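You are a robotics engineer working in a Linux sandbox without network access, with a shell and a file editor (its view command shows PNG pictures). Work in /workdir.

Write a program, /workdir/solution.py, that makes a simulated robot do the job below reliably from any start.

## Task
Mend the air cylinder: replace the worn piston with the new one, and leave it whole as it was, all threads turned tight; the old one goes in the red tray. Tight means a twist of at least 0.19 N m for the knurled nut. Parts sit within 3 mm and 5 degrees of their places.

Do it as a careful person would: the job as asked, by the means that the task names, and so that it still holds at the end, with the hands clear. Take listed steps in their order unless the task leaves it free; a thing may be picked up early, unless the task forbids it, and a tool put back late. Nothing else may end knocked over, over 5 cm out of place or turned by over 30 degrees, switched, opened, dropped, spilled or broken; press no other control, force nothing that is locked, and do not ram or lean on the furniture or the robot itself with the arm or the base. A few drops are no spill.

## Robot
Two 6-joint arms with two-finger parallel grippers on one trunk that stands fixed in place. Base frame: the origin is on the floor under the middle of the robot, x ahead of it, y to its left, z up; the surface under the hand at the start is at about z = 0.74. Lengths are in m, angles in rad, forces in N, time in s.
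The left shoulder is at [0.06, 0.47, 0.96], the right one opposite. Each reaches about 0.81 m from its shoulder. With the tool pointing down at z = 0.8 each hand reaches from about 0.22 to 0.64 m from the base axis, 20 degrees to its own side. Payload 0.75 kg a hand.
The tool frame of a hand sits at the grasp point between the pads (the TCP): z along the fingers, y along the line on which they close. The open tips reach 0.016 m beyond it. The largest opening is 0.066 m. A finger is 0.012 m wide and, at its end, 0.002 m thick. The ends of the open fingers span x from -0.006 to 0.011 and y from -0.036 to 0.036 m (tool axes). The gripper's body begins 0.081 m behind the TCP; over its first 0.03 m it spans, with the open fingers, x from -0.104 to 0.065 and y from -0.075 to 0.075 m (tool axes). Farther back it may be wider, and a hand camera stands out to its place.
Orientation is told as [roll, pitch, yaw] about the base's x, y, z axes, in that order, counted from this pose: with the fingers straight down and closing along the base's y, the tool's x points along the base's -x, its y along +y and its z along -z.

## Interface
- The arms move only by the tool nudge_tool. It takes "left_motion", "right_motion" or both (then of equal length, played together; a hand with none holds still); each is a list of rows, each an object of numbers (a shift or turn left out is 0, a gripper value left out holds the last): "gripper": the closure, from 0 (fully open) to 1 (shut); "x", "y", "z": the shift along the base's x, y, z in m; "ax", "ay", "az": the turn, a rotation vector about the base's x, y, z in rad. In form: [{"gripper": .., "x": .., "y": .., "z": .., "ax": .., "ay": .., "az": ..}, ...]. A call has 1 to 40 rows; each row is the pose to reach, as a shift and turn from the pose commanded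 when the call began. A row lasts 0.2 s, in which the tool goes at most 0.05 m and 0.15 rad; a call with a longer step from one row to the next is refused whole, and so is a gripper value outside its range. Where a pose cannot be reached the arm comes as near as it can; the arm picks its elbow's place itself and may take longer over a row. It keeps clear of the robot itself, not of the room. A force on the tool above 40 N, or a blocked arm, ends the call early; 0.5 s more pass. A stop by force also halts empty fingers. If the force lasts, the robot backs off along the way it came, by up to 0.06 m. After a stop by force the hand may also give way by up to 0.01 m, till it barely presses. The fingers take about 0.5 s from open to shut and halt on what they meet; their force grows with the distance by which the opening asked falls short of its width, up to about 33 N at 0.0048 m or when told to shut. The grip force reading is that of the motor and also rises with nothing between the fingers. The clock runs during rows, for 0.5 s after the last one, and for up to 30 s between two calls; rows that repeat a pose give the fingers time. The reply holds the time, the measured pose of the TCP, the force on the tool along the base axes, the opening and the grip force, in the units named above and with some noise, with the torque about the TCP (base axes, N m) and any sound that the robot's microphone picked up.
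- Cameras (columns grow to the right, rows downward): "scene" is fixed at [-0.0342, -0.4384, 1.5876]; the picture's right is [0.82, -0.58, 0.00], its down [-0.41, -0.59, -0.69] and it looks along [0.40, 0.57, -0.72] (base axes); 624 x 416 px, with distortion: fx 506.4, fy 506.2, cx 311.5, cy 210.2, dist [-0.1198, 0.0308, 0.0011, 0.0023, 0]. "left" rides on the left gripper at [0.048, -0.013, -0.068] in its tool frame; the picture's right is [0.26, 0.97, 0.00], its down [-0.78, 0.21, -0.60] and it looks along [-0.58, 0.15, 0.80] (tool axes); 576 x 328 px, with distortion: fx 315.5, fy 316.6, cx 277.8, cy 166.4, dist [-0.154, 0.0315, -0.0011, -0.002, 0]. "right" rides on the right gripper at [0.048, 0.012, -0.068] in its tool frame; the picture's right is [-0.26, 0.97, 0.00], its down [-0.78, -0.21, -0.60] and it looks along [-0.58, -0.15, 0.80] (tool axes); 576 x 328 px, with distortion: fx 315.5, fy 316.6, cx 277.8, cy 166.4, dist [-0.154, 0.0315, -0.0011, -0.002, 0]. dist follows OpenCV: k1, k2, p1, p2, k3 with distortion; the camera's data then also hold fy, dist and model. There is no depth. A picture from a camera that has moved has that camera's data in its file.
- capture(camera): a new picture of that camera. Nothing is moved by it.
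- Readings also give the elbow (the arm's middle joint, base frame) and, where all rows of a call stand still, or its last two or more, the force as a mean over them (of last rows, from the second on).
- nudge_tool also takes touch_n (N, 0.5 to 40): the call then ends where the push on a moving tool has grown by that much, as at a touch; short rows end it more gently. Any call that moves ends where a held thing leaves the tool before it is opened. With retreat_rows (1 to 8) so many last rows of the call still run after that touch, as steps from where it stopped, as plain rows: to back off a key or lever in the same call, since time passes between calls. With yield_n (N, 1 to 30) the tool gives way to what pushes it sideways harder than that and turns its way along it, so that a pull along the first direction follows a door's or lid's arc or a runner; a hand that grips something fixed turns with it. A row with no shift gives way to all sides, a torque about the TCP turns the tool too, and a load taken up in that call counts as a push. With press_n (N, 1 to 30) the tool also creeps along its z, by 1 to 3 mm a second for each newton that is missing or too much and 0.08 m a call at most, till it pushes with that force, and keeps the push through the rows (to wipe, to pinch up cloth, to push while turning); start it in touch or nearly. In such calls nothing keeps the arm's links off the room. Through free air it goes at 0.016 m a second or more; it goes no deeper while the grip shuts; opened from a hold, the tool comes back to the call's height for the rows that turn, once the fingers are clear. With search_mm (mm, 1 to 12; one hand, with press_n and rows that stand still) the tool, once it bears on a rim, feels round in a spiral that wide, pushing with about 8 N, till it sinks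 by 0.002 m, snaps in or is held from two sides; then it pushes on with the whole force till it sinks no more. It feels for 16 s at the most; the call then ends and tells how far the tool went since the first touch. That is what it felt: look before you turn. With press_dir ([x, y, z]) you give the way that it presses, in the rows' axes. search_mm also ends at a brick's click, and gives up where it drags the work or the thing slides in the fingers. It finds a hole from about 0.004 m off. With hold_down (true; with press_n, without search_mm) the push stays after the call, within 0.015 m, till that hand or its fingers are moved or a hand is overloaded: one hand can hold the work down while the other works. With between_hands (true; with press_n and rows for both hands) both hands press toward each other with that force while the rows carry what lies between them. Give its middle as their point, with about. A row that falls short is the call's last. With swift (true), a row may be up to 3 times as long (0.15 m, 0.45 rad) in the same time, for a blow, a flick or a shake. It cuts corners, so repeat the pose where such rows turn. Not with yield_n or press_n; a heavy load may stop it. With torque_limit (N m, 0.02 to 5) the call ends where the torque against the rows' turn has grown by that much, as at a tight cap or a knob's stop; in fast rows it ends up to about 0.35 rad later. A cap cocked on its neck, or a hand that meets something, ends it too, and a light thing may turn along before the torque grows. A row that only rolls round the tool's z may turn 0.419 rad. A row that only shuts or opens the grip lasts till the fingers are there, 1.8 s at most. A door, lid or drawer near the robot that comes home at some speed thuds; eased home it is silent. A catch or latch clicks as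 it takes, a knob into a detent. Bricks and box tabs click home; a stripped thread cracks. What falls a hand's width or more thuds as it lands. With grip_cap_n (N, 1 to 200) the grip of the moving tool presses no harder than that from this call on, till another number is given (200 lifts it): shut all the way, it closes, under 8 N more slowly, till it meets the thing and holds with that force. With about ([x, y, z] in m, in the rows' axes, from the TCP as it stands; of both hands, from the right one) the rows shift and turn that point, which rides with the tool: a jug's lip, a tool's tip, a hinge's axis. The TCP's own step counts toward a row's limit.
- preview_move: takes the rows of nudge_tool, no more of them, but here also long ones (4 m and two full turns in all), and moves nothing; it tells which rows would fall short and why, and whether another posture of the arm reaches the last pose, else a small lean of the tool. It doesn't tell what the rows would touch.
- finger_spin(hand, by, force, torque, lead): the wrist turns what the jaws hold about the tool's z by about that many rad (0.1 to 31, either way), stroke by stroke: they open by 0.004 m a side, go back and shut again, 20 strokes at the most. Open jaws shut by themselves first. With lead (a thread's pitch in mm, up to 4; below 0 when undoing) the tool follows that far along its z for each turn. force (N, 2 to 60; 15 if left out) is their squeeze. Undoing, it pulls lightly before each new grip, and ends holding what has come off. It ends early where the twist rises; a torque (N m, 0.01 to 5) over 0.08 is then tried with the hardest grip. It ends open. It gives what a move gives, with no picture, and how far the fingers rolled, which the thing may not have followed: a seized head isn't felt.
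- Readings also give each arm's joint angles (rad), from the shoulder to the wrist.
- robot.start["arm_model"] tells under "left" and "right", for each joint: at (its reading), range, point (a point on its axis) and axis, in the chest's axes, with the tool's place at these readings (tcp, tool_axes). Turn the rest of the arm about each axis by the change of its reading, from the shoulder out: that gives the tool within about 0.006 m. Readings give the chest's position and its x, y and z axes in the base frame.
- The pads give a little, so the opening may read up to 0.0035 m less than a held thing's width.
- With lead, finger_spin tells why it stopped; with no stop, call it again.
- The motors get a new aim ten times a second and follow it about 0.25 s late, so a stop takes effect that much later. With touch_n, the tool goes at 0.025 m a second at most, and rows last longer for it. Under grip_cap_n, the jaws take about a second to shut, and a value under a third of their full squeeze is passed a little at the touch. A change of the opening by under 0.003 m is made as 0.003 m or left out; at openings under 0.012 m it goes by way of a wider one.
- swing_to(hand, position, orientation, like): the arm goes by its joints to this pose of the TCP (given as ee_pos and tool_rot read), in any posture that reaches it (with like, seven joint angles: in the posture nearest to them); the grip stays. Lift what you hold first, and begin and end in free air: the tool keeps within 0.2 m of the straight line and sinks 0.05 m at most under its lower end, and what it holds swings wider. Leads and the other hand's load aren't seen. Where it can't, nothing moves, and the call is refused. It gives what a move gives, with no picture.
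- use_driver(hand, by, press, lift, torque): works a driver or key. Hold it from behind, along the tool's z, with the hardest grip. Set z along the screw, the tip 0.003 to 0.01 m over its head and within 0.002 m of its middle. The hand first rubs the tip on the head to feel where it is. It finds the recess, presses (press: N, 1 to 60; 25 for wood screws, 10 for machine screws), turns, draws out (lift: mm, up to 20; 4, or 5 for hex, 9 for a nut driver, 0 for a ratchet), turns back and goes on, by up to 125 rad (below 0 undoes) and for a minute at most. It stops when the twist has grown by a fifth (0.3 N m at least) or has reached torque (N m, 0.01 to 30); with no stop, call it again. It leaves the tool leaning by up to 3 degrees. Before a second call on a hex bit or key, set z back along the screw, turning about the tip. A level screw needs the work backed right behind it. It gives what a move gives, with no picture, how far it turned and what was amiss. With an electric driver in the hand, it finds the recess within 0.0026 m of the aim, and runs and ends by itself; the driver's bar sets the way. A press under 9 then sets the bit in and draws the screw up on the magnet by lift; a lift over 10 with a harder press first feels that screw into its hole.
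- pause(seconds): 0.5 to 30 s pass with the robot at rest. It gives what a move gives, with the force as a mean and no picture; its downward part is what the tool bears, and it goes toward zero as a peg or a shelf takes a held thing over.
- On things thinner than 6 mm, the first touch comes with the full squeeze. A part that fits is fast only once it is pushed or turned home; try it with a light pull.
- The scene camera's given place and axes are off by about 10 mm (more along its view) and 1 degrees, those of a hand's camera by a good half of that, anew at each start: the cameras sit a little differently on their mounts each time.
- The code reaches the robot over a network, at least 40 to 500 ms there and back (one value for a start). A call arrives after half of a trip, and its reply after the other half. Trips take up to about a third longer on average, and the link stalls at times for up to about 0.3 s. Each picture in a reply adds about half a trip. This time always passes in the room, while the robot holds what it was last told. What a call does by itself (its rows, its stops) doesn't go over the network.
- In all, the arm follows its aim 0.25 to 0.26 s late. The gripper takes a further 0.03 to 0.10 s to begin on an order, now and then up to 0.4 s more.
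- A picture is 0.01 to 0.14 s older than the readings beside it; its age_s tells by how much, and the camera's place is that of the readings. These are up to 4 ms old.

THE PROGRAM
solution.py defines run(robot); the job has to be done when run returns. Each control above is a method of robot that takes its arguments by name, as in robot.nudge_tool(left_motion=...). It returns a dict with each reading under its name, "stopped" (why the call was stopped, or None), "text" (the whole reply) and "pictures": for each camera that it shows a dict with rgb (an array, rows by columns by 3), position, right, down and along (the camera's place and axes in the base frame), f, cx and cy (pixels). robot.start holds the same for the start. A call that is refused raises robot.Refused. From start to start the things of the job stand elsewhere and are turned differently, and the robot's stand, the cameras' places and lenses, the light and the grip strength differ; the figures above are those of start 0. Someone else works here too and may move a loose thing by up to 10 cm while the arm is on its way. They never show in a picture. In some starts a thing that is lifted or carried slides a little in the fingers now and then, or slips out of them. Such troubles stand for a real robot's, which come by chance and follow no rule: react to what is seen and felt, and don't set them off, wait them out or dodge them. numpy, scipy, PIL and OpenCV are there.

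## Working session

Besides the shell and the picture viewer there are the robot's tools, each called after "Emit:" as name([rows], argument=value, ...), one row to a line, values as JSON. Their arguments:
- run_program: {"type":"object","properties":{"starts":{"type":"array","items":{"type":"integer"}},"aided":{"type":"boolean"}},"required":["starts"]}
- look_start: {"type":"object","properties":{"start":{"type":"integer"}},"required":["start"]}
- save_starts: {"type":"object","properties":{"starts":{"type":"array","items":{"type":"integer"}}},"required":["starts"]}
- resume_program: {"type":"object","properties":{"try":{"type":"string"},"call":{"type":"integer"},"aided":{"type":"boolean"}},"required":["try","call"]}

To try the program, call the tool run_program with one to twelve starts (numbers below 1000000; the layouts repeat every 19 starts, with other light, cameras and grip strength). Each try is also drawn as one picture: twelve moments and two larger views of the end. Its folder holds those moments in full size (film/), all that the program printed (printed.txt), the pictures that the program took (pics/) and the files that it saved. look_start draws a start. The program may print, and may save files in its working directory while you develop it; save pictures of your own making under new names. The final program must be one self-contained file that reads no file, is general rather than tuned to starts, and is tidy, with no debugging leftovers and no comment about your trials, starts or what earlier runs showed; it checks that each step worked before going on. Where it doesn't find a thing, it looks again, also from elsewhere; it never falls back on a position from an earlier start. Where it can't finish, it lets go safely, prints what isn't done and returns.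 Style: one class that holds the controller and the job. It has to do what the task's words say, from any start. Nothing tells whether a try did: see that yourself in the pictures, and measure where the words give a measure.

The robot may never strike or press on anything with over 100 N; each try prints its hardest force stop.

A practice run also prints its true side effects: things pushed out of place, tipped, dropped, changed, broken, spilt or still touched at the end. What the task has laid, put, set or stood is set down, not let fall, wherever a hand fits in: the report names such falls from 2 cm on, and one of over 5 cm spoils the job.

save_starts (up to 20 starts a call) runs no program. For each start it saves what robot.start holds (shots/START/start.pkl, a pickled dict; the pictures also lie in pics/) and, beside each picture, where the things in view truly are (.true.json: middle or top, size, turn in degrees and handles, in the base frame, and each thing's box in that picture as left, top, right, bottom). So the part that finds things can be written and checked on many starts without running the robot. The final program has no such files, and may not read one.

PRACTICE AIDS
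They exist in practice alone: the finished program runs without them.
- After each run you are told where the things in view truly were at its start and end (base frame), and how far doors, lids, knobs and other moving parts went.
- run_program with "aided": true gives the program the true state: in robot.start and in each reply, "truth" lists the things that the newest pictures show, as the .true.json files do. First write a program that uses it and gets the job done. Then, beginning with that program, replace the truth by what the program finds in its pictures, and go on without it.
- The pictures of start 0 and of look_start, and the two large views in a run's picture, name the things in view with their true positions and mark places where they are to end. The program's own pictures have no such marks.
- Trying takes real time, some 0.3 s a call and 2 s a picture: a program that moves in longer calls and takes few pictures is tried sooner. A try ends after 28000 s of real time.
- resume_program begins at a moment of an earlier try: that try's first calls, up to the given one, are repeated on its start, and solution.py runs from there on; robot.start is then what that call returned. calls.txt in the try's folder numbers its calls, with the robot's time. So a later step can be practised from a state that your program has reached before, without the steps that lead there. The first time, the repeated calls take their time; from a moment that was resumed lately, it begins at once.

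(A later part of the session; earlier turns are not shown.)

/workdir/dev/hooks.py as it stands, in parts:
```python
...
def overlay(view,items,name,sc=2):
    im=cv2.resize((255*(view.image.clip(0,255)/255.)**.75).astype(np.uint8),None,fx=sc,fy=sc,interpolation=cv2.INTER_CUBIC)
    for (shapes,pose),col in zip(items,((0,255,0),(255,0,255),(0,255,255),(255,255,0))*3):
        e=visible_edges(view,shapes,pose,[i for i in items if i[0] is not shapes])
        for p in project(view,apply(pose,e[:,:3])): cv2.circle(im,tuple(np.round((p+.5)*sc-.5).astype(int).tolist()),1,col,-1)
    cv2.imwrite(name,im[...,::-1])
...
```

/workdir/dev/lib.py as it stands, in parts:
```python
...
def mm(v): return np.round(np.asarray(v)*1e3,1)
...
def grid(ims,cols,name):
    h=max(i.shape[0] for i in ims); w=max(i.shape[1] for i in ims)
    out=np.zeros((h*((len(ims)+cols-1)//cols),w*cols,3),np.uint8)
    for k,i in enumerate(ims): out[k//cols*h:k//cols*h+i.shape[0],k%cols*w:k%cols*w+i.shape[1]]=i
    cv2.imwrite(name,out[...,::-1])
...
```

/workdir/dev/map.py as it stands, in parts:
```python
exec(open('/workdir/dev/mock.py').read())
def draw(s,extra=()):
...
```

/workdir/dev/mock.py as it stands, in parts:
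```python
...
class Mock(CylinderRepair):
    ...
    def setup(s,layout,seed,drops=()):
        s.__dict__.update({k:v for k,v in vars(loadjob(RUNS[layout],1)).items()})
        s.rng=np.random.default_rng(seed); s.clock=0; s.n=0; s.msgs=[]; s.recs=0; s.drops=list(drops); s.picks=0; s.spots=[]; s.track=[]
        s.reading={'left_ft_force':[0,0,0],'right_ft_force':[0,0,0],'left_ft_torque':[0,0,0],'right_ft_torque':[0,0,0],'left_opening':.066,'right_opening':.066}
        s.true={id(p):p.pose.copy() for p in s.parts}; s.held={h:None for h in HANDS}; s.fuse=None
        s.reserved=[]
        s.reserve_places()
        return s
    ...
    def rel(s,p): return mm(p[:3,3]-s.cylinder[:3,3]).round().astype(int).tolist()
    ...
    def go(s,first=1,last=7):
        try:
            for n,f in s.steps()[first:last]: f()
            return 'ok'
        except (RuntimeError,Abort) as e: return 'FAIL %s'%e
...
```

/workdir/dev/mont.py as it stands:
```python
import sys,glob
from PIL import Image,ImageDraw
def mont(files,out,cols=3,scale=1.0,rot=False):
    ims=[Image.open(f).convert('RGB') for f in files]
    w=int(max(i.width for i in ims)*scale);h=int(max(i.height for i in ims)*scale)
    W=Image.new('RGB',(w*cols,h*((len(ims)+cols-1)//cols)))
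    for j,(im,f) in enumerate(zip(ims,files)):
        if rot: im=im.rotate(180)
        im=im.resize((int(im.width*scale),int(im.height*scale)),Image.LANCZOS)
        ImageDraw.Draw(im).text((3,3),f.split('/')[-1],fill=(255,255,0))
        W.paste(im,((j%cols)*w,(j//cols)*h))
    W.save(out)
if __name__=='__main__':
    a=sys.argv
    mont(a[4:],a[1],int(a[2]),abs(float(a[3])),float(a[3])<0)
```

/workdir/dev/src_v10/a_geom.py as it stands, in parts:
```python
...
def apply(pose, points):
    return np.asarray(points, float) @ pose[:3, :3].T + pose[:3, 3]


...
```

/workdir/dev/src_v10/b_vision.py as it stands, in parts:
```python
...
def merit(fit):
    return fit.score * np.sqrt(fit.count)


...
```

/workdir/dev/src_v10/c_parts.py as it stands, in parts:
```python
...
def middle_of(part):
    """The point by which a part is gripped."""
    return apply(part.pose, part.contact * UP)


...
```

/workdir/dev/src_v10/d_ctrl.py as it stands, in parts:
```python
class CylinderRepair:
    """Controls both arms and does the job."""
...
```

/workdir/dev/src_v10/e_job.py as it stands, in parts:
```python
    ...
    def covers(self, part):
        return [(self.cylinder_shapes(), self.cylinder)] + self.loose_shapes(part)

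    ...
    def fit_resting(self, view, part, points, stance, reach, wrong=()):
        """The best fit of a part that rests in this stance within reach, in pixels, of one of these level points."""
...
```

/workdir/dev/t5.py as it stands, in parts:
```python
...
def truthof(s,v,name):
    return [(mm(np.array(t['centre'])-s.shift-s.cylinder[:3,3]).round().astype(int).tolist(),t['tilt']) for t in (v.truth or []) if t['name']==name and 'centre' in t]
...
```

Emit:
resume_program(try="037_start158", call=452, aided=true)

```text
start 158: the program ran to its end; ended at 1153 s after 2 calls; force stops 0; side effects: none; picture: runs/038_start158/film.png
truly, at the start (base frame, m): new piston middle [0.332, 0.175, 0.802], turned -71.0 degrees; cylinder head middle [0.426, -0.01, 0.839], turned -90.0 degrees; knurled nut middle [0.388, 0.028, 0.846], turned -90.0 degrees; knurled nut middle [0.464, 0.028, 0.846], turned -90.0 degrees; knurled nut middle [0.388, -0.048, 0.846], turned -90.0 degrees; knurled nut middle [0.464, -0.048, 0.846], turned -90.0 degrees; worn piston middle [0.426, -0.01, 0.832], turned -90.0 degrees; red tray top [0.489, 0.154, 0.744], turned -92.0 degrees; red tray middle [0.489, 0.154, 0.755], turned -92.0 degrees; black lead middle [0.388, 0.39, 0.743]; black plug middle [0.512, 0.365, 0.746], turned -90.0 degrees; black plug middle [0.512, 0.415, 0.746], turned -90.0 degrees; black lead middle [0.388, 0.49, 0.743]; black plug middle [0.512, 0.465, 0.746], turned -90.0 degrees; cylinder leaflet middle [0.736, 0.0, 0.873], turned -73.0 degrees; black plug middle [0.512, 0.515, 0.746], turned -90.0 degrees
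truly, at the end (base frame, m): new piston middle [0.426, -0.01, 0.832], turned -75.0 degrees; cylinder head middle [0.426, -0.01, 0.839], turned -89.0 degrees; knurled nut middle [0.436, 0.279, 0.749], turned -95.0 degrees; knurled nut middle [0.464, 0.028, 0.854], turned -91.0 degrees; knurled nut middle [0.388, -0.048, 0.847], turned 58.0 degrees; knurled nut middle [0.355, -0.127, 0.749], turned 114.0 degrees; worn piston middle [0.493, 0.153, 0.806], turned -74.0 degrees; red tray top [0.489, 0.154, 0.744], turned -92.0 degrees; red tray middle [0.489, 0.154, 0.755], turned -92.0 degrees; cylinder leaflet middle [0.736, 0.0, 0.873], turned -73.0 degrees; black plug middle [0.512, 0.365, 0.746], turned -90.0 degrees; black lead middle [0.388, 0.39, 0.743]; black plug middle [0.512, 0.415, 0.746], turned -90.0 degrees
{'left_ee_pos': [0.4647, 0.0268, 0.8855], 'left_tool_rot': [-0.065, -0.053, -0.742], 'left_ft_force': [0.2, 0.0, 0.8], 'left_ft_torque': [0.09, 0.04, -0.04], 'left_opening': 0.0314, 'left_finger_force': 0.1, 'left_joint angles': [0.81, 1.052, 0.0, 0.428, 0.061, 1.606, 0.07], 'left_elbow': [0.2599, 0.2599, 1.0571]}
```

Emit:
resume_program(try="037_start158", call=454, aided=true)

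```text
start 158: the program ran to its end; ended at 1157 s after 2 calls; force stops 0; side effects: none; picture: runs/039_start158/film.png
truly, at the start (base frame, m): new piston middle [0.332, 0.175, 0.802], turned -71.0 degrees; cylinder head middle [0.426, -0.01, 0.839], turned -90.0 degrees; knurled nut middle [0.388, 0.028, 0.846], turned -90.0 degrees; knurled nut middle [0.464, 0.028, 0.846], turned -90.0 degrees; knurled nut middle [0.388, -0.048, 0.846], turned -90.0 degrees; knurled nut middle [0.464, -0.048, 0.846], turned -90.0 degrees; worn piston middle [0.426, -0.01, 0.832], turned -90.0 degrees; red tray top [0.489, 0.154, 0.744], turned -92.0 degrees; red tray middle [0.489, 0.154, 0.755], turned -92.0 degrees; black lead middle [0.388, 0.39, 0.743]; black plug middle [0.512, 0.365, 0.746], turned -90.0 degrees; black plug middle [0.512, 0.415, 0.746], turned -90.0 degrees; black lead middle [0.388, 0.49, 0.743]; black plug middle [0.512, 0.465, 0.746], turned -90.0 degrees; cylinder leaflet middle [0.736, 0.0, 0.873], turned -73.0 degrees; black plug middle [0.512, 0.515, 0.746], turned -90.0 degrees
truly, at the end (base frame, m): new piston middle [0.426, -0.01, 0.832], turned -75.0 degrees; cylinder head middle [0.426, -0.01, 0.839], turned -89.0 degrees; knurled nut middle [0.436, 0.279, 0.749], turned -95.0 degrees; knurled nut middle [0.464, 0.028, 0.854], turned -91.0 degrees; knurled nut middle [0.388, -0.048, 0.847], turned 58.0 degrees; knurled nut middle [0.355, -0.127, 0.749], turned 114.0 degrees; worn piston middle [0.493, 0.153, 0.806], turned -74.0 degrees; red tray top [0.489, 0.154, 0.744], turned -92.0 degrees; red tray middle [0.489, 0.154, 0.755], turned -92.0 degrees; cylinder leaflet middle [0.736, 0.0, 0.873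], turned -73.0 degrees; black plug middle [0.512, 0.365, 0.746], turned -90.0 degrees; black lead middle [0.388, 0.39, 0.743]; black plug middle [0.512, 0.415, 0.746], turned -90.0 degrees
{'left_ee_pos': [0.4627, 0.0285, 0.8585], 'left_tool_rot': [0.049, 0.059, 2.089], 'left_ft_force': [4.3, -4.3, -0.1], 'left_ft_torque': [0.07, 0.08, -0.04], 'left_opening': 0.0314, 'left_finger_force': 0.1, 'left_joint angles': [0.812, 1.037, 0.0, 0.546, 0.063, 1.511, 2.896], 'left_elbow': [0.2589, 0.2609, 1.0621]}
```

Emit:
resume_program(try="037_start158", call=455, aided=true)

```text
start 158: the program ran to its end; ended at 1159 s after 2 calls; force stops 0; side effects: none; picture: runs/040_start158/film.png
truly, at the start (base frame, m): new piston middle [0.332, 0.175, 0.802], turned -71.0 degrees; cylinder head middle [0.426, -0.01, 0.839], turned -90.0 degrees; knurled nut middle [0.388, 0.028, 0.846], turned -90.0 degrees; knurled nut middle [0.464, 0.028, 0.846], turned -90.0 degrees; knurled nut middle [0.388, -0.048, 0.846], turned -90.0 degrees; knurled nut middle [0.464, -0.048, 0.846], turned -90.0 degrees; worn piston middle [0.426, -0.01, 0.832], turned -90.0 degrees; red tray top [0.489, 0.154, 0.744], turned -92.0 degrees; red tray middle [0.489, 0.154, 0.755], turned -92.0 degrees; black lead middle [0.388, 0.39, 0.743]; black plug middle [0.512, 0.365, 0.746], turned -90.0 degrees; black plug middle [0.512, 0.415, 0.746], turned -90.0 degrees; black lead middle [0.388, 0.49, 0.743]; black plug middle [0.512, 0.465, 0.746], turned -90.0 degrees; cylinder leaflet middle [0.736, 0.0, 0.873], turned -73.0 degrees; black plug middle [0.512, 0.515, 0.746], turned -90.0 degrees
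truly, at the end (base frame, m): new piston middle [0.426, -0.01, 0.832], turned -75.0 degrees; cylinder head middle [0.426, -0.01, 0.839], turned -89.0 degrees; knurled nut middle [0.436, 0.279, 0.749], turned -95.0 degrees; knurled nut middle [0.464, 0.028, 0.854], turned -91.0 degrees; knurled nut middle [0.388, -0.048, 0.847], turned 58.0 degrees; knurled nut middle [0.355, -0.127, 0.749], turned 114.0 degrees; worn piston middle [0.493, 0.153, 0.806], turned -74.0 degrees; red tray top [0.489, 0.154, 0.744], turned -92.0 degrees; red tray middle [0.489, 0.154, 0.755], turned -92.0 degrees; cylinder leaflet middle [0.736, 0.0, 0.873], turned -73.0 degrees; black plug middle [0.512, 0.365, 0.746], turned -90.0 degrees; black lead middle [0.388, 0.39, 0.743]; black plug middle [0.512, 0.415, 0.746], turned -90.0 degrees
{'left_ee_pos': [0.463, 0.0275, 0.8638], 'left_tool_rot': [0.047, 0.064, 2.087], 'left_ft_force': [2.9, -2.9, 0.4], 'left_ft_torque': [0.09, 0.05, -0.04], 'left_opening': 0.0314, 'left_finger_force': 0.1, 'left_joint angles': [0.812, 1.033, 0.0, 0.538, 0.063, 1.518, 2.896], 'left_elbow': [0.2579, 0.2609, 1.0631]}
```

Emit:
resume_program(try="037_start158", call=456, aided=true)

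```text
start 158: the program ran to its end; ended at 1163 s after 2 calls; force stops 0; side effects: cy nut1 is still touched; picture: runs/041_start158/film.png
truly, at the start (base frame, m): new piston middle [0.332, 0.175, 0.802], turned -71.0 degrees; cylinder head middle [0.426, -0.01, 0.839], turned -90.0 degrees; knurled nut middle [0.388, 0.028, 0.846], turned -90.0 degrees; knurled nut middle [0.464, 0.028, 0.846], turned -90.0 degrees; knurled nut middle [0.388, -0.048, 0.846], turned -90.0 degrees; knurled nut middle [0.464, -0.048, 0.846], turned -90.0 degrees; worn piston middle [0.426, -0.01, 0.832], turned -90.0 degrees; red tray top [0.489, 0.154, 0.744], turned -92.0 degrees; red tray middle [0.489, 0.154, 0.755], turned -92.0 degrees; black lead middle [0.388, 0.39, 0.743]; black plug middle [0.512, 0.365, 0.746], turned -90.0 degrees; black plug middle [0.512, 0.415, 0.746], turned -90.0 degrees; black lead middle [0.388, 0.49, 0.743]; black plug middle [0.512, 0.465, 0.746], turned -90.0 degrees; cylinder leaflet middle [0.736, 0.0, 0.873], turned -73.0 degrees; black plug middle [0.512, 0.515, 0.746], turned -90.0 degrees
truly, at the end (base frame, m): new piston middle [0.426, -0.01, 0.832], turned -75.0 degrees; cylinder head middle [0.426, -0.01, 0.839], turned -89.0 degrees; knurled nut middle [0.436, 0.279, 0.749], turned -95.0 degrees; knurled nut middle [0.464, 0.025, 0.861], turned -63.0 degrees; knurled nut middle [0.388, -0.048, 0.847], turned 58.0 degrees; knurled nut middle [0.355, -0.127, 0.749], turned 114.0 degrees; worn piston middle [0.493, 0.153, 0.806], turned -74.0 degrees; red tray top [0.489, 0.154, 0.744], turned -92.0 degrees; red tray middle [0.489, 0.154, 0.755], turned -92.0 degrees; cylinder leaflet middle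 [0.736, 0.0, 0.873], turned -73.0 degrees; black plug middle [0.512, 0.365, 0.746], turned -90.0 degrees; black lead middle [0.388, 0.39, 0.743]; black plug middle [0.512, 0.415, 0.746], turned -90.0 degrees
{'left_ee_pos': [0.463, 0.0244, 0.8704], 'left_tool_rot': [0.08, 0.049, 2.581], 'left_ft_force': [-4.2, 4.5, 0.8], 'left_ft_torque': [-0.03, -0.05, -0.04], 'left_opening': 0.0237, 'left_finger_force': 32.6, 'left_joint angles': [0.815, 1.023, 0.0, 0.534, 0.065, 1.515, -2.892], 'left_elbow': [0.2569, 0.2609, 1.0651]}
```

```bash
cd /workdir; cat > /tmp/pl.py <<'E'
exec(open('/workdir/dev/mock.py').read())
for l in map(int,sys.argv[1:]):
    s=Mock.__new__(Mock).setup(l,0); r=s.go(1,2)
    out=[m for m in s.msgs if m.startswith(('pick','   down','!!'))]
    t=[]
    for m in out:
        if m.startswith('pick'): w=m.split(); t.append(w[2][0]+w[4]+('(%s,%s)'%('-' if '[-' in w[5] else '+','-' if '-' in w[6] else '+')))
        elif m.startswith('!!'): t.append(m)
        else: t[-1]+='>'+m[m.index('[')+1:m.rindex(',')].replace(' ','')
    print(l,s.cylinder[:2,3].round(2),'tray',s.rel(s.tray)[:2],'new',s.rel(s.new.pose)[:2],r,*t,flush=True)
E
(python3 /tmp/pl.py 0 1 2 3 4 5 6 7 8 9 > /tmp/o1 & python3 /tmp/pl.py 10 11 12 13 14 15 16 17 18 > /tmp/o2; wait); cat /tmp/o1 /tmp/o2
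```

```text
0 [ 0.32 -0.01] tray [53, 197] new [-95, 268] ok r0.00(-,-)>-24,-142 r0.00(-,+)>46,-142 r0.00(+,-)>96,-122 r0.00(+,+)>96,-182
1 [ 0.47 -0.08] tray [74, 205] new [-89, 214] ok r0.00(-,-)>-7,-143 r0.10(+,+)>-67,-123 r0.00(-,+)>53,-143 r0.00(+,-)>13,-193
2 [ 0.39 -0.14] tray [4, 242] new [134, -19] ok r0.00(-,-)>-18,-145 r0.00(+,+)>-78,-115 r0.00(-,+)>42,-145 r0.00(+,-)>52,125
3 [ 0.42 -0.02] tray [97, 153] new [-91, 231] ok r0.00(-,-)>-18,-149 r0.00(+,-)>-68,-119 l0.05(+,+)>-38,141 l0.00(-,+)>-8,191
4 [0.44 0.04] tray [83, 208] new [-75, 191] ok l0.00(-,-)>-114,117 l0.00(+,+)>-134,67 l0.00(-,+)>-144,7 r0.18(+,-)>-24,-143
5 [ 0.36 -0.15] tray [81, 193] new [-89, 173] ok r0.00(-,-)>-14,-139 r0.00(+,+)>-74,-129 r0.00(-,+)>56,-139 r0.00(+,-)>96,-179
6 [ 0.43 -0.01] tray [66, 165] new [-94, 185] ok r0.00(-,-)>-13,-150 r0.00(+,-)>-63,-130 l0.03(+,+)>-43,270 l0.00(-,+)>7,290
7 [0.44 0.02] tray [112, 210] new [-93, 195] ok l0.00(-,-)>-15,148 l0.00(+,+)>-115,108 l0.00(-,+)>25,298 r0.17(+,-)>25,-152
8 [ 0.42 -0.06] tray [62, 176] new [-103, 230] ok r0.00(-,-)>-20,-145 r0.06(+,+)>40,-145 r0.00(-,+)>-80,-125 r0.00(+,-)>90,-125
9 [ 0.45 -0.08] tray [67, 199] new [-95, 230] ok r0.00(+,-)>-23,-143 r0.00(-,+)>-73,-123 r0.00(-,-)>37,-143 l0.22(+,+)>-13,297
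10 [ 0.41 -0.11] tray [70, 195] new [-102, 165] ok r0.00(-,-)>-29,-140 r0.00(+,+)>31,-150 r0.00(-,+)>-89,-130 r0.00(+,-)>81,-130
11 [ 0.47 -0.17] tray [88, 159] new [-85, 237] ok r0.00(+,-)>-57,-128 r0.00(-,+)>-7,-148 r0.00(-,-)>53,-138 r0.00(+,+)>33,-188
12 [ 0.48 -0.11] tray [60, 169] new [-85, 162] ok r0.00(-,-)>-22,-138 r0.07(+,+)>-72,-118 r0.00(-,+)>38,-148 r0.00(+,-)>88,-128
13 [ 0.44 -0.11] tray [80, 193] new [-91, 184] ok r0.00(-,-)>-22,-142 r0.00(+,+)>-72,-122 r0.00(-,+)>38,-142 r0.00(+,-)>98,-122
14 [ 0.43 -0.12] tray [68, 168] new [-96, 205] ok r0.00(-,-)>-15,-147 r0.00(+,+)>-75,-117 r0.00(-,+)>45,-147 r0.00(+,-)>95,-127
15 [ 0.41 -0.09] tray [88, 171] new [-65, 147] ok r0.00(-,-)>-4,-148 r0.00(+,+)>-84,-118 r0.00(-,+)>66,-138 r0.00(+,-)>96,-188
16 [ 0.42 -0.01] tray [83, 182] new [-78, 178] ok r0.00(-,-)>-20,-145 r0.00(+,-)>-70,-125 l0.03(+,+)>-20,255 l0.00(-,+)>-80,275
17 [ 0.38 -0.05] tray [-5, 241] new [135, -94] ok r0.00(-,-)>-13,-142 r0.00(+,+)>-73,-122 r0.00(-,+)>37,-162 r0.00(+,-)>87,-182
18 [ 0.43 -0.05] tray [107, 224] new [147, -35] ok r0.00(-,-)>64,-144 r0.08(+,+)>24,-194 r0.00(-,+)>84,-194 r0.00(+,-)>-96,-114
```

```bash
cd /workdir; for d in runs/03[0-7]_start*; do grep -H 'slipped' $d/dev.log | grep RECOVER; done | sed 's/runs.//; s/.dev.log:!! RECOVER//; s/out of the fingers . persist attempt//' | cut -c1-130; ls -d runs/03[0-7]_start* | wc -l
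```

```text
030_start1 the nut slipped  put_aside set_down set_down travel cross move follow follow send
030_start1 the nut slipped  put_aside set_down set_down travel cross roll send
030_start18 the nut slipped  pick rise rise move follow follow send
030_start18 the nut slipped  run_on travel cross rise rise move follow follow send
030_start18 the nut slipped  run_on travel cross rise rise move follow follow send
030_start4 the nut slipped  run_on travel cross roll send
030_start8 the nut slipped  pick rise rise move follow follow send
031_start11 the nut slipped  put_aside set_down set_down travel cross rise rise move follow follow send
031_start13 the nut slipped  put_aside set_down set_down travel cross move follow follow send
031_start13 the worn piston slipped  lay_in_tray travel cross move follow follow send
031_start14 the head slipped  put_aside set_down set_down travel cross move follow follow send
031_start14 the worn piston slipped  lay_in_tray travel cross move follow follow send
031_start15 the nut slipped  pick pick rise rise move follow follow send
031_start16 the head slipped  put_aside set_down set_down travel cross move follow follow send
031_start17 the worn piston slipped  put_aside set_down set_down travel cross move follow follow send
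031_start2 the head slipped  put_aside set_down set_down travel cross move follow follow send
031_start2 the new piston slipped  lower_piston travel cross rise rise move follow follow send
031_start3 the worn piston slipped  lay_in_tray travel cross move follow follow send
031_start3 the new piston slipped  lower_piston travel cross move follow follow send
031_start5 the head slipped  put_aside set_down set_down travel cross move follow follow send
031_start6 the head slipped  put_aside set_down set_down travel cross move follow follow send
032_start0 the nut slipped  put_aside set_down set_down travel cross move follow follow send
032_start0 the nut slipped  pick move follow follow send
032_start11 the nut slipped  pick rise rise move follow follow send
032_start13 the nut slipped  put_aside set_down set_down travel cross roll send
032_start18 the nut slipped  pick move follow follow send
032_start4 the nut slipped  pick move follow follow send
033_start105 the nut slipped  put_aside set_down set_down travel cross roll send
033_start107 the nut slipped  put_aside set_down set_down travel cross roll send
034_start114 the nut slipped  run_on travel cross rise rise move follow follow send
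034_start116 the nut slipped  run_on travel cross rise rise move follow follow send
034_start116 the nut slipped out of the fingers | run g fit_nuts fit bring persist
034_start127 the new piston slipped  lower_piston travel cross rise rise move follow follow send
035_start116 the nut slipped  run_on travel cross rise rise move follow follow send
035_start143 the nut slipped  put_aside set_down set_down travel cross move follow follow send
035_start143 the head slipped  pick rise rise move follow follow send
035_start145 the nut slipped  pick move follow follow send
035_start145 the nut slipped  put_aside set_down set_down travel cross rise rise move follow follow send
035_start145 the new piston slipped  put_aside set_down set_down travel cross rise rise move follow follow send
035_start145 the new piston slipped  put_aside set_down set_down travel cross rise rise move follow follow send
035_start145 the nut slipped  pick rise rise move follow follow send
035_start147 the nut slipped  put_aside set_down set_down travel cross move follow follow send
035_start148 the worn piston slipped  put_aside set_down set_down travel cross move follow follow send
037_start152 the nut slipped  run_on travel cross move follow follow send
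037_start153 the nut slipped  put_aside set_down set_down travel cross move follow follow send
037_start153 the nut slipped  run_on travel cross rise rise move follow follow send
037_start154 the nut slipped  put_aside set_down set_down travel cross roll send
037_start165 the nut slipped  pick move follow follow send
86
```

```bash
cd /workdir; grep -n 'near nut\|scan .* nut' runs/037_start158/dev.log | sed -n '14,50p' | sed 's/\[(.*)\] //' | cut -c1-150; sed -n '/^def fit_standing/,/^def [a-eg-z]/p' src/b_vision.py | head -80; sed -n '/^def darkness/,/^def /p' src/b_vision.py
```

```text
195: #473 near nut None NONE err [-1.7  2.6 -5.5] tilt 0.0/135
196: #473 scan left nut [] None 
197: #477 scan left nut [] None 
198: #479 scan scene nut [] [132.3  69.6 -98. ] err [14.3 -2.4 -5.5] tilt 0.0/135
199: #482 near nut None NONE err [14.3 -2.4 -5.5] tilt 0.0/135
200: #482 scan left nut [] None 
201: #482 scan right nut [] [112.3  58.4 -98. ] err [ -5.7 -13.6  -5.5] tilt 0.0/135
202: #484 near nut [124.8  72.4 -92.5] err [ 0.3  1.4 -3.1] tilt 50.7/135
203: #486 near nut None NONE err [ 0.3  1.4 -3.1] tilt 50.7/135
204: #486 scan left nut [] None 
205: #490 scan left nut [] [124.8 229.6 -98. ] err [114.8 -59.4  -0.5] tilt 0.0/0
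206: #493 near nut None NONE err [114.8 -59.4  -0.5] tilt 0.0/0
207: #493 scan left nut [] None 
208: #497 scan left nut [] None 
209: #500 scan left nut [] None 
210: #503 scan left nut [] [ 34.8  79.6 -98. ] err [-83.2   7.6  -5.5] tilt 0.0/135
212: #506 near nut None NONE err [-83.2   7.6  -5.5] tilt 0.0/135
213: #506 scan left nut [] None 
214: #513 scan right nut [] [47.3  4.6  0. ] err [85.3 42.6 -0.5] tilt 0.0/0
216: #519 near nut None NONE err [85.3 42.6 -0.5] tilt 0.0/0
217: #519 scan left nut [] None 
218: #525 scan right nut [] [119.8  89.6 -98. ] err [ 1.8 17.6 -5.5] tilt 0.0/135
219: #531 near nut [112.   81.  -91.7] err [-2.9  3.4 -2. ] tilt 48.2/135
220: #536 near nut None NONE err [-2.9  3.4 -2. ] tilt 48.2/135
221: #536 scan left nut [] None 
222: #543 scan right nut [] [47.3 24.6  0. ] err [85.3 62.6 -0.5] tilt 0.0/0
224: #549 near nut None NONE err [85.3 62.6 -0.5] tilt 0.0/0
225: #549 scan left nut [] None 
226: #551 scan scene nut [] [172.3 225.1 -98. ] err [ 54.3 153.1  -5.5] tilt 0.0/135
227: #555 near nut None NONE err [ 54.3 153.1  -5.5] tilt 0.0/135
228: #555 scan left nut [] None 
229: #555 scan right nut [] [111.3  57.6 -98. ] err [ -6.7 -14.4  -5.5] tilt 0.0/135
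231: #562 near nut None NONE err [-2.9  3.4 -2. ] tilt 48.2/135
232: #562 scan left nut [] [118.3  67.6 -98. ] err [ 0.3 -4.4 -5.5] tilt 0.0/135
233: #564 near nut None NONE err [ 0.3 -4.4 -5.5] tilt 0.0/135
234: #564 scan left nut [] None 
235: #568 scan left nut [] [117.3 229.6 -98. ] err [107.3 -59.4  -0.5] tilt 0.0/0
def fit_standing(view, shapes, poses, reach, spread, others=(), plausibility=lambda place: 1.0):
    """The best fit of a thing near these world poses that is plausible; place is its world pose."""
    back = inverse(view.pose)
    covers = [(other, back @ pose) for other, pose in others]

    def edges_at(pose):
        return visible_edges(view, shapes, pose, covers)

    guesses, fits = [back @ pose for pose in poses], [no_fit(back)]
    if reach:
        guesses = slide_edges(view, edges_at, guesses, reach, 4, back[:3, 2],
                              lambda pose: plausibility(view.pose @ pose) > 0.5)
    for guess in guesses:
        fits.append(fit_edges(view, edges_at, guess, spread))
        fits[-1].score *= np.interp(plausibility(view.pose @ fits[-1].pose), (0.4, 0.55, 0.8), (0, 0.85, 1))
    fit = max(fits, key=merit)
    fit.place = view.pose @ fit.pose
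    return fit


def scan_places(view, height, middle, radius):
def darkness(view, part, pose, usable):
    """How cleanly the outline of a black part in this pose divides dark or grey pixels from others; 1 at best."""
    body, best = covered(view, [(part.shapes, pose)]), 0.0
    size = 2 * int(0.08 * np.sqrt(body.sum())) + 5
    rim = (cv2.dilate(body.astype(np.uint8), np.ones((size, size))) > 0) & ~body
    if (body & usable).sum() > 0.3 * body.sum() and (rim & usable).sum() > 0.2 * rim.sum():
        for tint in ((1, 0, 0), (1, 0, -0.85)):
            inside, outside = view.image[body & usable] @ tint, view.image[rim & usable] @ tint
            level = 0.58 * np.median(inside) + 0.42 * np.median(outside)
            if np.median(inside) < 0.75 * np.median(outside):
                best = max(best, float((inside < level).mean() - (outside < level).mean()))
    return best


def spottiness(view, points, usable):
```

```bash
cd /workdir; cd runs/037_start158/caps; python3 /workdir/dev/mont.py /tmp/m.png 2 1.3 0473_*.png 0484_*.png 0486_*.png 0536_*.png
```

```text
(no output)
```

View /tmp/m.png

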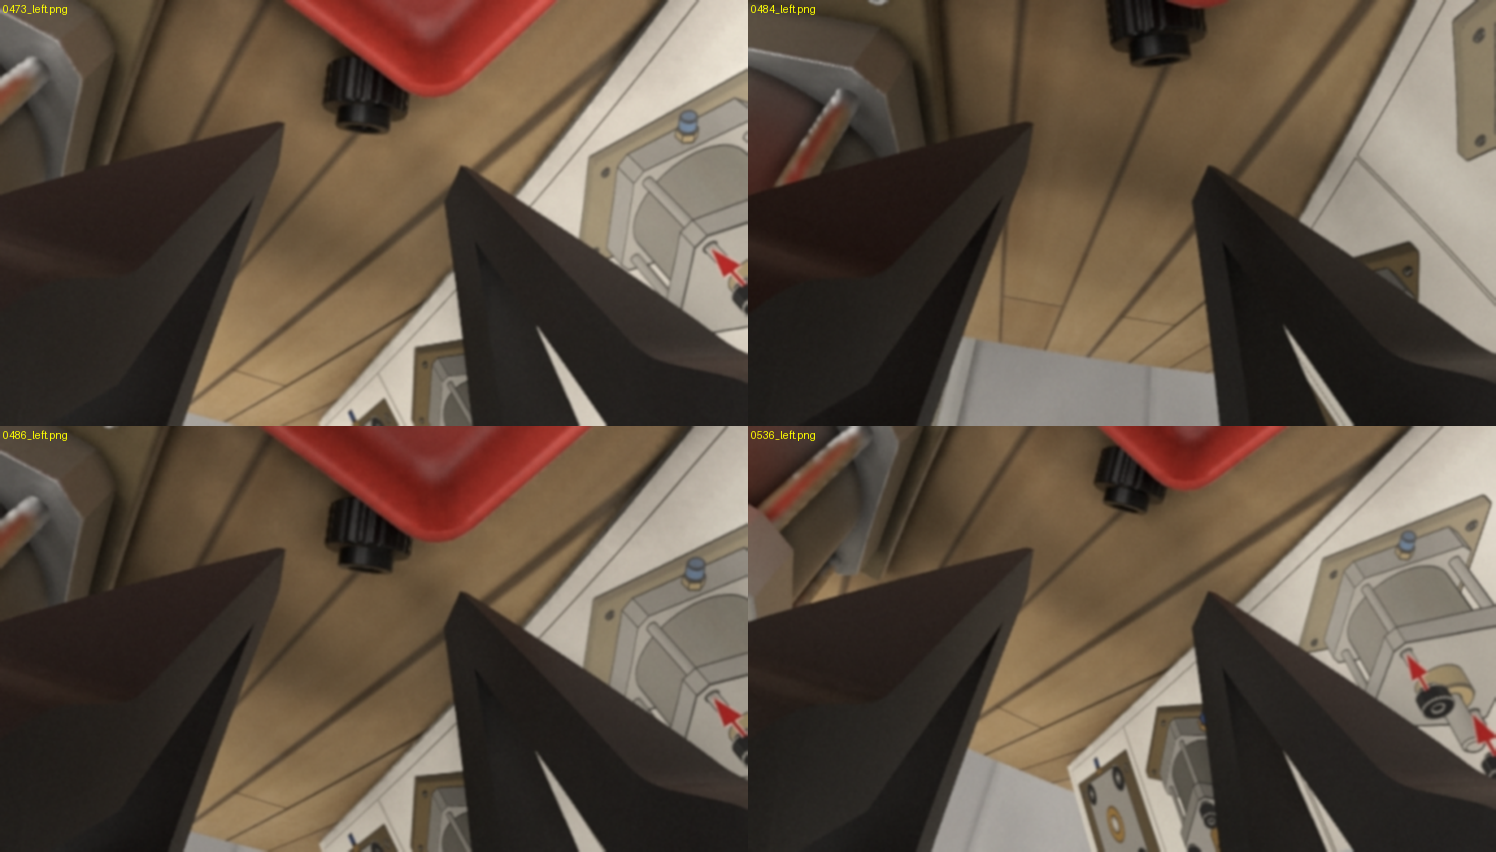

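```bash
cd /workdir; cat > /tmp/t.py <<'E'
sys_argv=None
exec(open('/workdir/dev/t5.py').read())
ims=[]
for n in (473,482,484,486,531,536,562,564):
    s,v=setup('037_start158',n,'l439'); p=s.parts[1]; p.dropped=True
    for mode in (0,1):
        if mode: s.covers=lambda part,s=s: CylinderRepair.covers(s,part)+[(TRAY,s.tray)]
        FITS.clear(); t=time.time()
        fs=[s.fit_resting(v,p,[np.r_[middle_of(p)[:2],TABLE]],st,50) for st in p.stances+((2.35,.15),(2.35,.25))]
        print(n,mode,'%.1fs'%(time.time()-t),*['%.2f/%d m%.1f t%d |'%(f.score,f.count,merit(f),np.degrees(np.arccos(f.place[2,2]))) for f in fs],truthof(s,v,'knurled nut')[:0],mm(apply(fs[-1].place,(0,0,.0085))-s.cylinder[:3,3]))
    ims.append(overlay(v,[(p.shapes,fs[-1].place),(TRAY,s.tray)])[:330,300:850])
grid(ims,4,'/tmp/m.png')
E
python3 /tmp/t.py; sed -n '/^def fit_edges/,/^def fit_standing/p' src/b_vision.py | head -120
```

```text
473 0 5.0s 0.36/24 m1.7 t0 | 0.40/33 m2.3 t90 | 0.40/31 m2.3 t49 | 0.35/31 m1.9 t179 | 0.45/41 m2.9 t135 | 0.46/45 m3.1 t134 | [] [118.2  71.8 -82.9]
473 1 3.7s 0.46/15 m1.8 t0 | 0.59/34 m3.4 t90 | 0.63/25 m3.1 t49 | 0.46/29 m2.5 t179 | 0.49/36 m3.0 t133 | 0.54/42 m3.5 t132 | [] [118.2  71.7 -83. ]
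482 0 3.3s 0.36/16 m1.5 t0 | 0.41/22 m1.9 t89 | 0.44/37 m2.7 t52 | 0.21/17 m0.9 t179 | 0.60/44 m4.0 t127 | 0.51/42 m3.3 t127 | [] [117.6  72.3 -81.9]
482 1 3.0s 0.45/12 m1.6 t0 | 0.56/21 m2.6 t89 | 0.59/20 m2.7 t49 | 0.33/20 m1.5 t179 | 0.65/41 m4.1 t127 | 0.61/42 m4.0 t127 | [] [117.5  72.7 -81.4]
484 0 3.5s 0.37/14 m1.4 t0 | 0.51/25 m2.5 t89 | 0.54/23 m2.6 t49 | 0.34/23 m1.6 t179 | 0.55/37 m3.3 t126 | 0.52/38 m3.2 t125 | [] [117.7  72.1 -82. ]
484 1 2.9s 0.33/10 m1.0 t0 | 0.50/19 m2.2 t89 | 0.60/21 m2.8 t49 | 0.42/25 m2.1 t179 | 0.57/37 m3.4 t126 | 0.51/36 m3.1 t125 | [] [117.7  72.2 -81.9]
486 0 3.1s 0.32/22 m1.5 t0 | 0.36/32 m2.0 t89 | 0.39/36 m2.3 t52 | 0.32/29 m1.7 t179 | 0.45/41 m2.9 t131 | 0.43/42 m2.8 t127 | [] [118.2  71.2 -83.9]
486 1 3.3s 0.45/16 m1.8 t0 | 0.61/36 m3.6 t90 | 0.58/24 m2.9 t48 | 0.34/22 m1.6 t179 | 0.44/27 m2.3 t137 | 0.42/25 m2.1 t142 | [] [115.1  77.5 -80.6]
531 0 3.0s 0.44/18 m1.9 t0 | 0.40/21 m1.8 t89 | 0.61/27 m3.2 t48 | 0.31/21 m1.4 t179 | 0.68/38 m4.2 t136 | 0.57/35 m3.4 t136 | [] [119.5  72.9 -85.7]
531 1 3.1s 0.46/13 m1.7 t0 | 0.32/13 m1.2 t90 | 0.53/19 m2.3 t47 | -0.00/0 m-0.0 t0 | 0.65/30 m3.6 t136 | 0.58/30 m3.2 t136 | [] [119.6  73.  -85.9]
536 0 3.7s 0.26/19 m1.1 t0 | 0.35/29 m1.9 t89 | 0.37/35 m2.2 t53 | 0.25/25 m1.3 t179 | 0.52/47 m3.6 t132 | 0.50/49 m3.5 t132 | [] [117.7  72.1 -83.4]
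536 1 3.0s 0.42/14 m1.6 t0 | 0.56/29 m3.0 t89 | 0.69/23 m3.3 t48 | 0.42/24 m2.0 t179 | 0.66/43 m4.3 t132 | 0.60/43 m4.0 t132 | [] [117.9  71.6 -84. ]
562 0 3.2s 0.34/24 m1.7 t0 | 0.35/30 m1.9 t89 | 0.37/34 m2.1 t51 | 0.23/22 m1.1 t179 | 0.49/45 m3.3 t133 | 0.45/45 m3.0 t134 | [] [117.8  71.8 -84. ]
562 1 3.1s 0.60/17 m2.5 t0 | 0.57/30 m3.1 t90 | 0.64/23 m3.1 t48 | 0.44/25 m2.2 t179 | 0.69/45 m4.6 t134 | 0.60/42 m3.9 t134 | [] [117.9  71.5 -84.6]
564 0 0.7s -0.00/0 m-0.0 t0 | -0.00/0 m-0.0 t0 | -0.03/0 m-0.0 t0 | -0.00/0 m-0.0 t0 | -0.06/0 m-0.0 t0 | -0.10/0 m-0.0 t0 | [] [-432.7    9.6 -829.5]
564 1 0.6s -0.00/0 m-0.0 t0 | -0.00/0 m-0.0 t0 | -0.03/0 m-0.0 t0 | -0.00/0 m-0.0 t0 | -0.06/0 m-0.0 t0 | -0.10/0 m-0.0 t0 | [] [-432.7    9.6 -829.5]
def fit_edges(view, edges_at, pose, spread, windows=(5, 3, 2, 2), prior=None):
    """Refine a pose (thing to camera) so that the thing's edges meet the picture's.

    spread is the covariance, or the six deviations, of the prior pose in the thing's own frame.
    """
    spread = np.asarray(spread, float)
    belief = np.linalg.inv(spread) if spread.ndim == 2 else np.diag(spread ** -2.0)
    prior = pose if prior is None else prior
    result = no_fit(pose)
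    for window in windows:
        edges = edges_at(result.pose)
        if len(edges) < 12:
            return no_fit(pose)
        pixels, normals = edge_pixels(view, result.pose, edges)
        distance, strength = nearest_edges(view, pixels, normals, edges[:, 6], window)
        moved = [project(view, apply(result.pose @ offset(1e-5 * unit), edges[:, :3])) for unit in np.eye(6)]
        jacobian = np.stack([((m - pixels) * normals).sum(1) / 1e-5 for m in moved], 1)
        so_far, step = offset_of(inverse(prior) @ result.pose), np.zeros(6)
        for _ in range(5):
            miss = distance - jacobian @ step
            weight = (strength > 2) * strength / (strength + 8) / (1 + (4 * miss / window) ** 2) * (2 / window) ** 2
            information = jacobian.T @ (jacobian * weight[:, None])
            step = np.linalg.solve(information + belief, jacobian.T @ (weight * distance) - belief @ so_far)
        met = (np.abs(distance - jacobian @ step) < 1) & (strength > 2.5)
        result = Record(pose=result.pose @ offset(step), score=float(met.mean()), count=int(met.sum()),
                        information=information)
    return result


def edge_maps(image, blur):
    """For 16 directions, how clearly each pixel lies on an edge across it: any edge, and one that brightens."""
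    smooth = cv2.GaussianBlur(image, (0, 0), blur)
    gx, gy = (cv2.Sobel(smooth, -1, *order) * blur / 8 for order in ((1, 0), (0, 1)))
    xx, xy, yy = (gx * gx).mean(2), (gx * gy).mean(2), (gy * gy).mean(2)
    power, light_x, light_y = xx + yy + 1e-6, gx.sum(2), gy.sum(2)
    clear = np.sqrt(power) / (np.sqrt(power) + 5)
    maps = []
    for angle in np.arange(16) * np.pi / 8:
        c, s = float(np.cos(angle)), float(np.sin(angle))
        across = ((c * c * xx + 2 * c * s * xy + s * s * yy) / power) ** 3 * clear
        maps.append((across, across * (c * light_x + s * light_y > 0)))
    return np.array(maps, np.float32)


def direction_index(normals):
    return np.round(np.arctan2(normals[:, 1], normals[:, 0]) / (np.pi / 8)).astype(int) % 16


def peaks(score, count, radius):
    """The best places (column, row) in a score map, kept apart by the radius."""
    score, found = score.copy(), []
    for _ in range(count):
        row, column = np.unravel_index(score.argmax(), score.shape)
        found.append((float(score[row, column]), np.array([column, row])))
        cv2.circle(score, (int(column), int(row)), int(radius), -1e3, -1)
    return found


def slide_edges(view, edges_at, poses, reach, count=3, up=None, allowed=lambda pose: True):
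    """Slide each pose across the picture by up to reach pixels; the best results that are allowed, best first.

    With up, the poses glide in the planes across that direction; without, they swing round the camera.
    """
    if view.maps is None:
        view.maps = edge_maps(view.image, 1.5) - 0.15
        view.maps[:, :, view.free == 0] = 0
    maps, found = np.pad(view.maps, ((0, 0), (0, 0), (reach, reach), (reach, reach))), []
    for pose in poses:
        edges = edges_at(pose)
        if len(edges) < 12:
            continue
        pixels, normals = edge_pixels(view, pose, edges)
        total = sum(maps[k, int(dark), y:y + 2 * reach + 1:2, x:x + 2 * reach + 1:2]
                    for (x, y), k, dark in zip(pixels.round().astype(int), direction_index(normals), edges[:, 6]))
        for score, spot in peaks(total / np.sqrt(len(edges)), count, 4):
            a, b = rays(view, [pixels.mean(0), pixels.mean(0) + 2 * spot - reach])
            if up is None:
                found.append((score, frame(axes=turn(np.cross(a, b))) @ pose))
            elif max(a @ up, b @ up) < -0.15:
                depth = apply(pose, edges[:, :3].mean(0)) @ up
                found.append((score, shifted(pose, depth * (b / (b @ up) - a / (a @ up)))))
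    return list(islice(filter(allowed, (pose for _, pose in sorted(found, key=lambda item: -item[0])[:400])), count))


def merit(fit):
    return fit.score * np.sqrt(fit.count)


def fit_standing(view, shapes, poses, reach, spread, others=(), plausibility=lambda place: 1.0):
```

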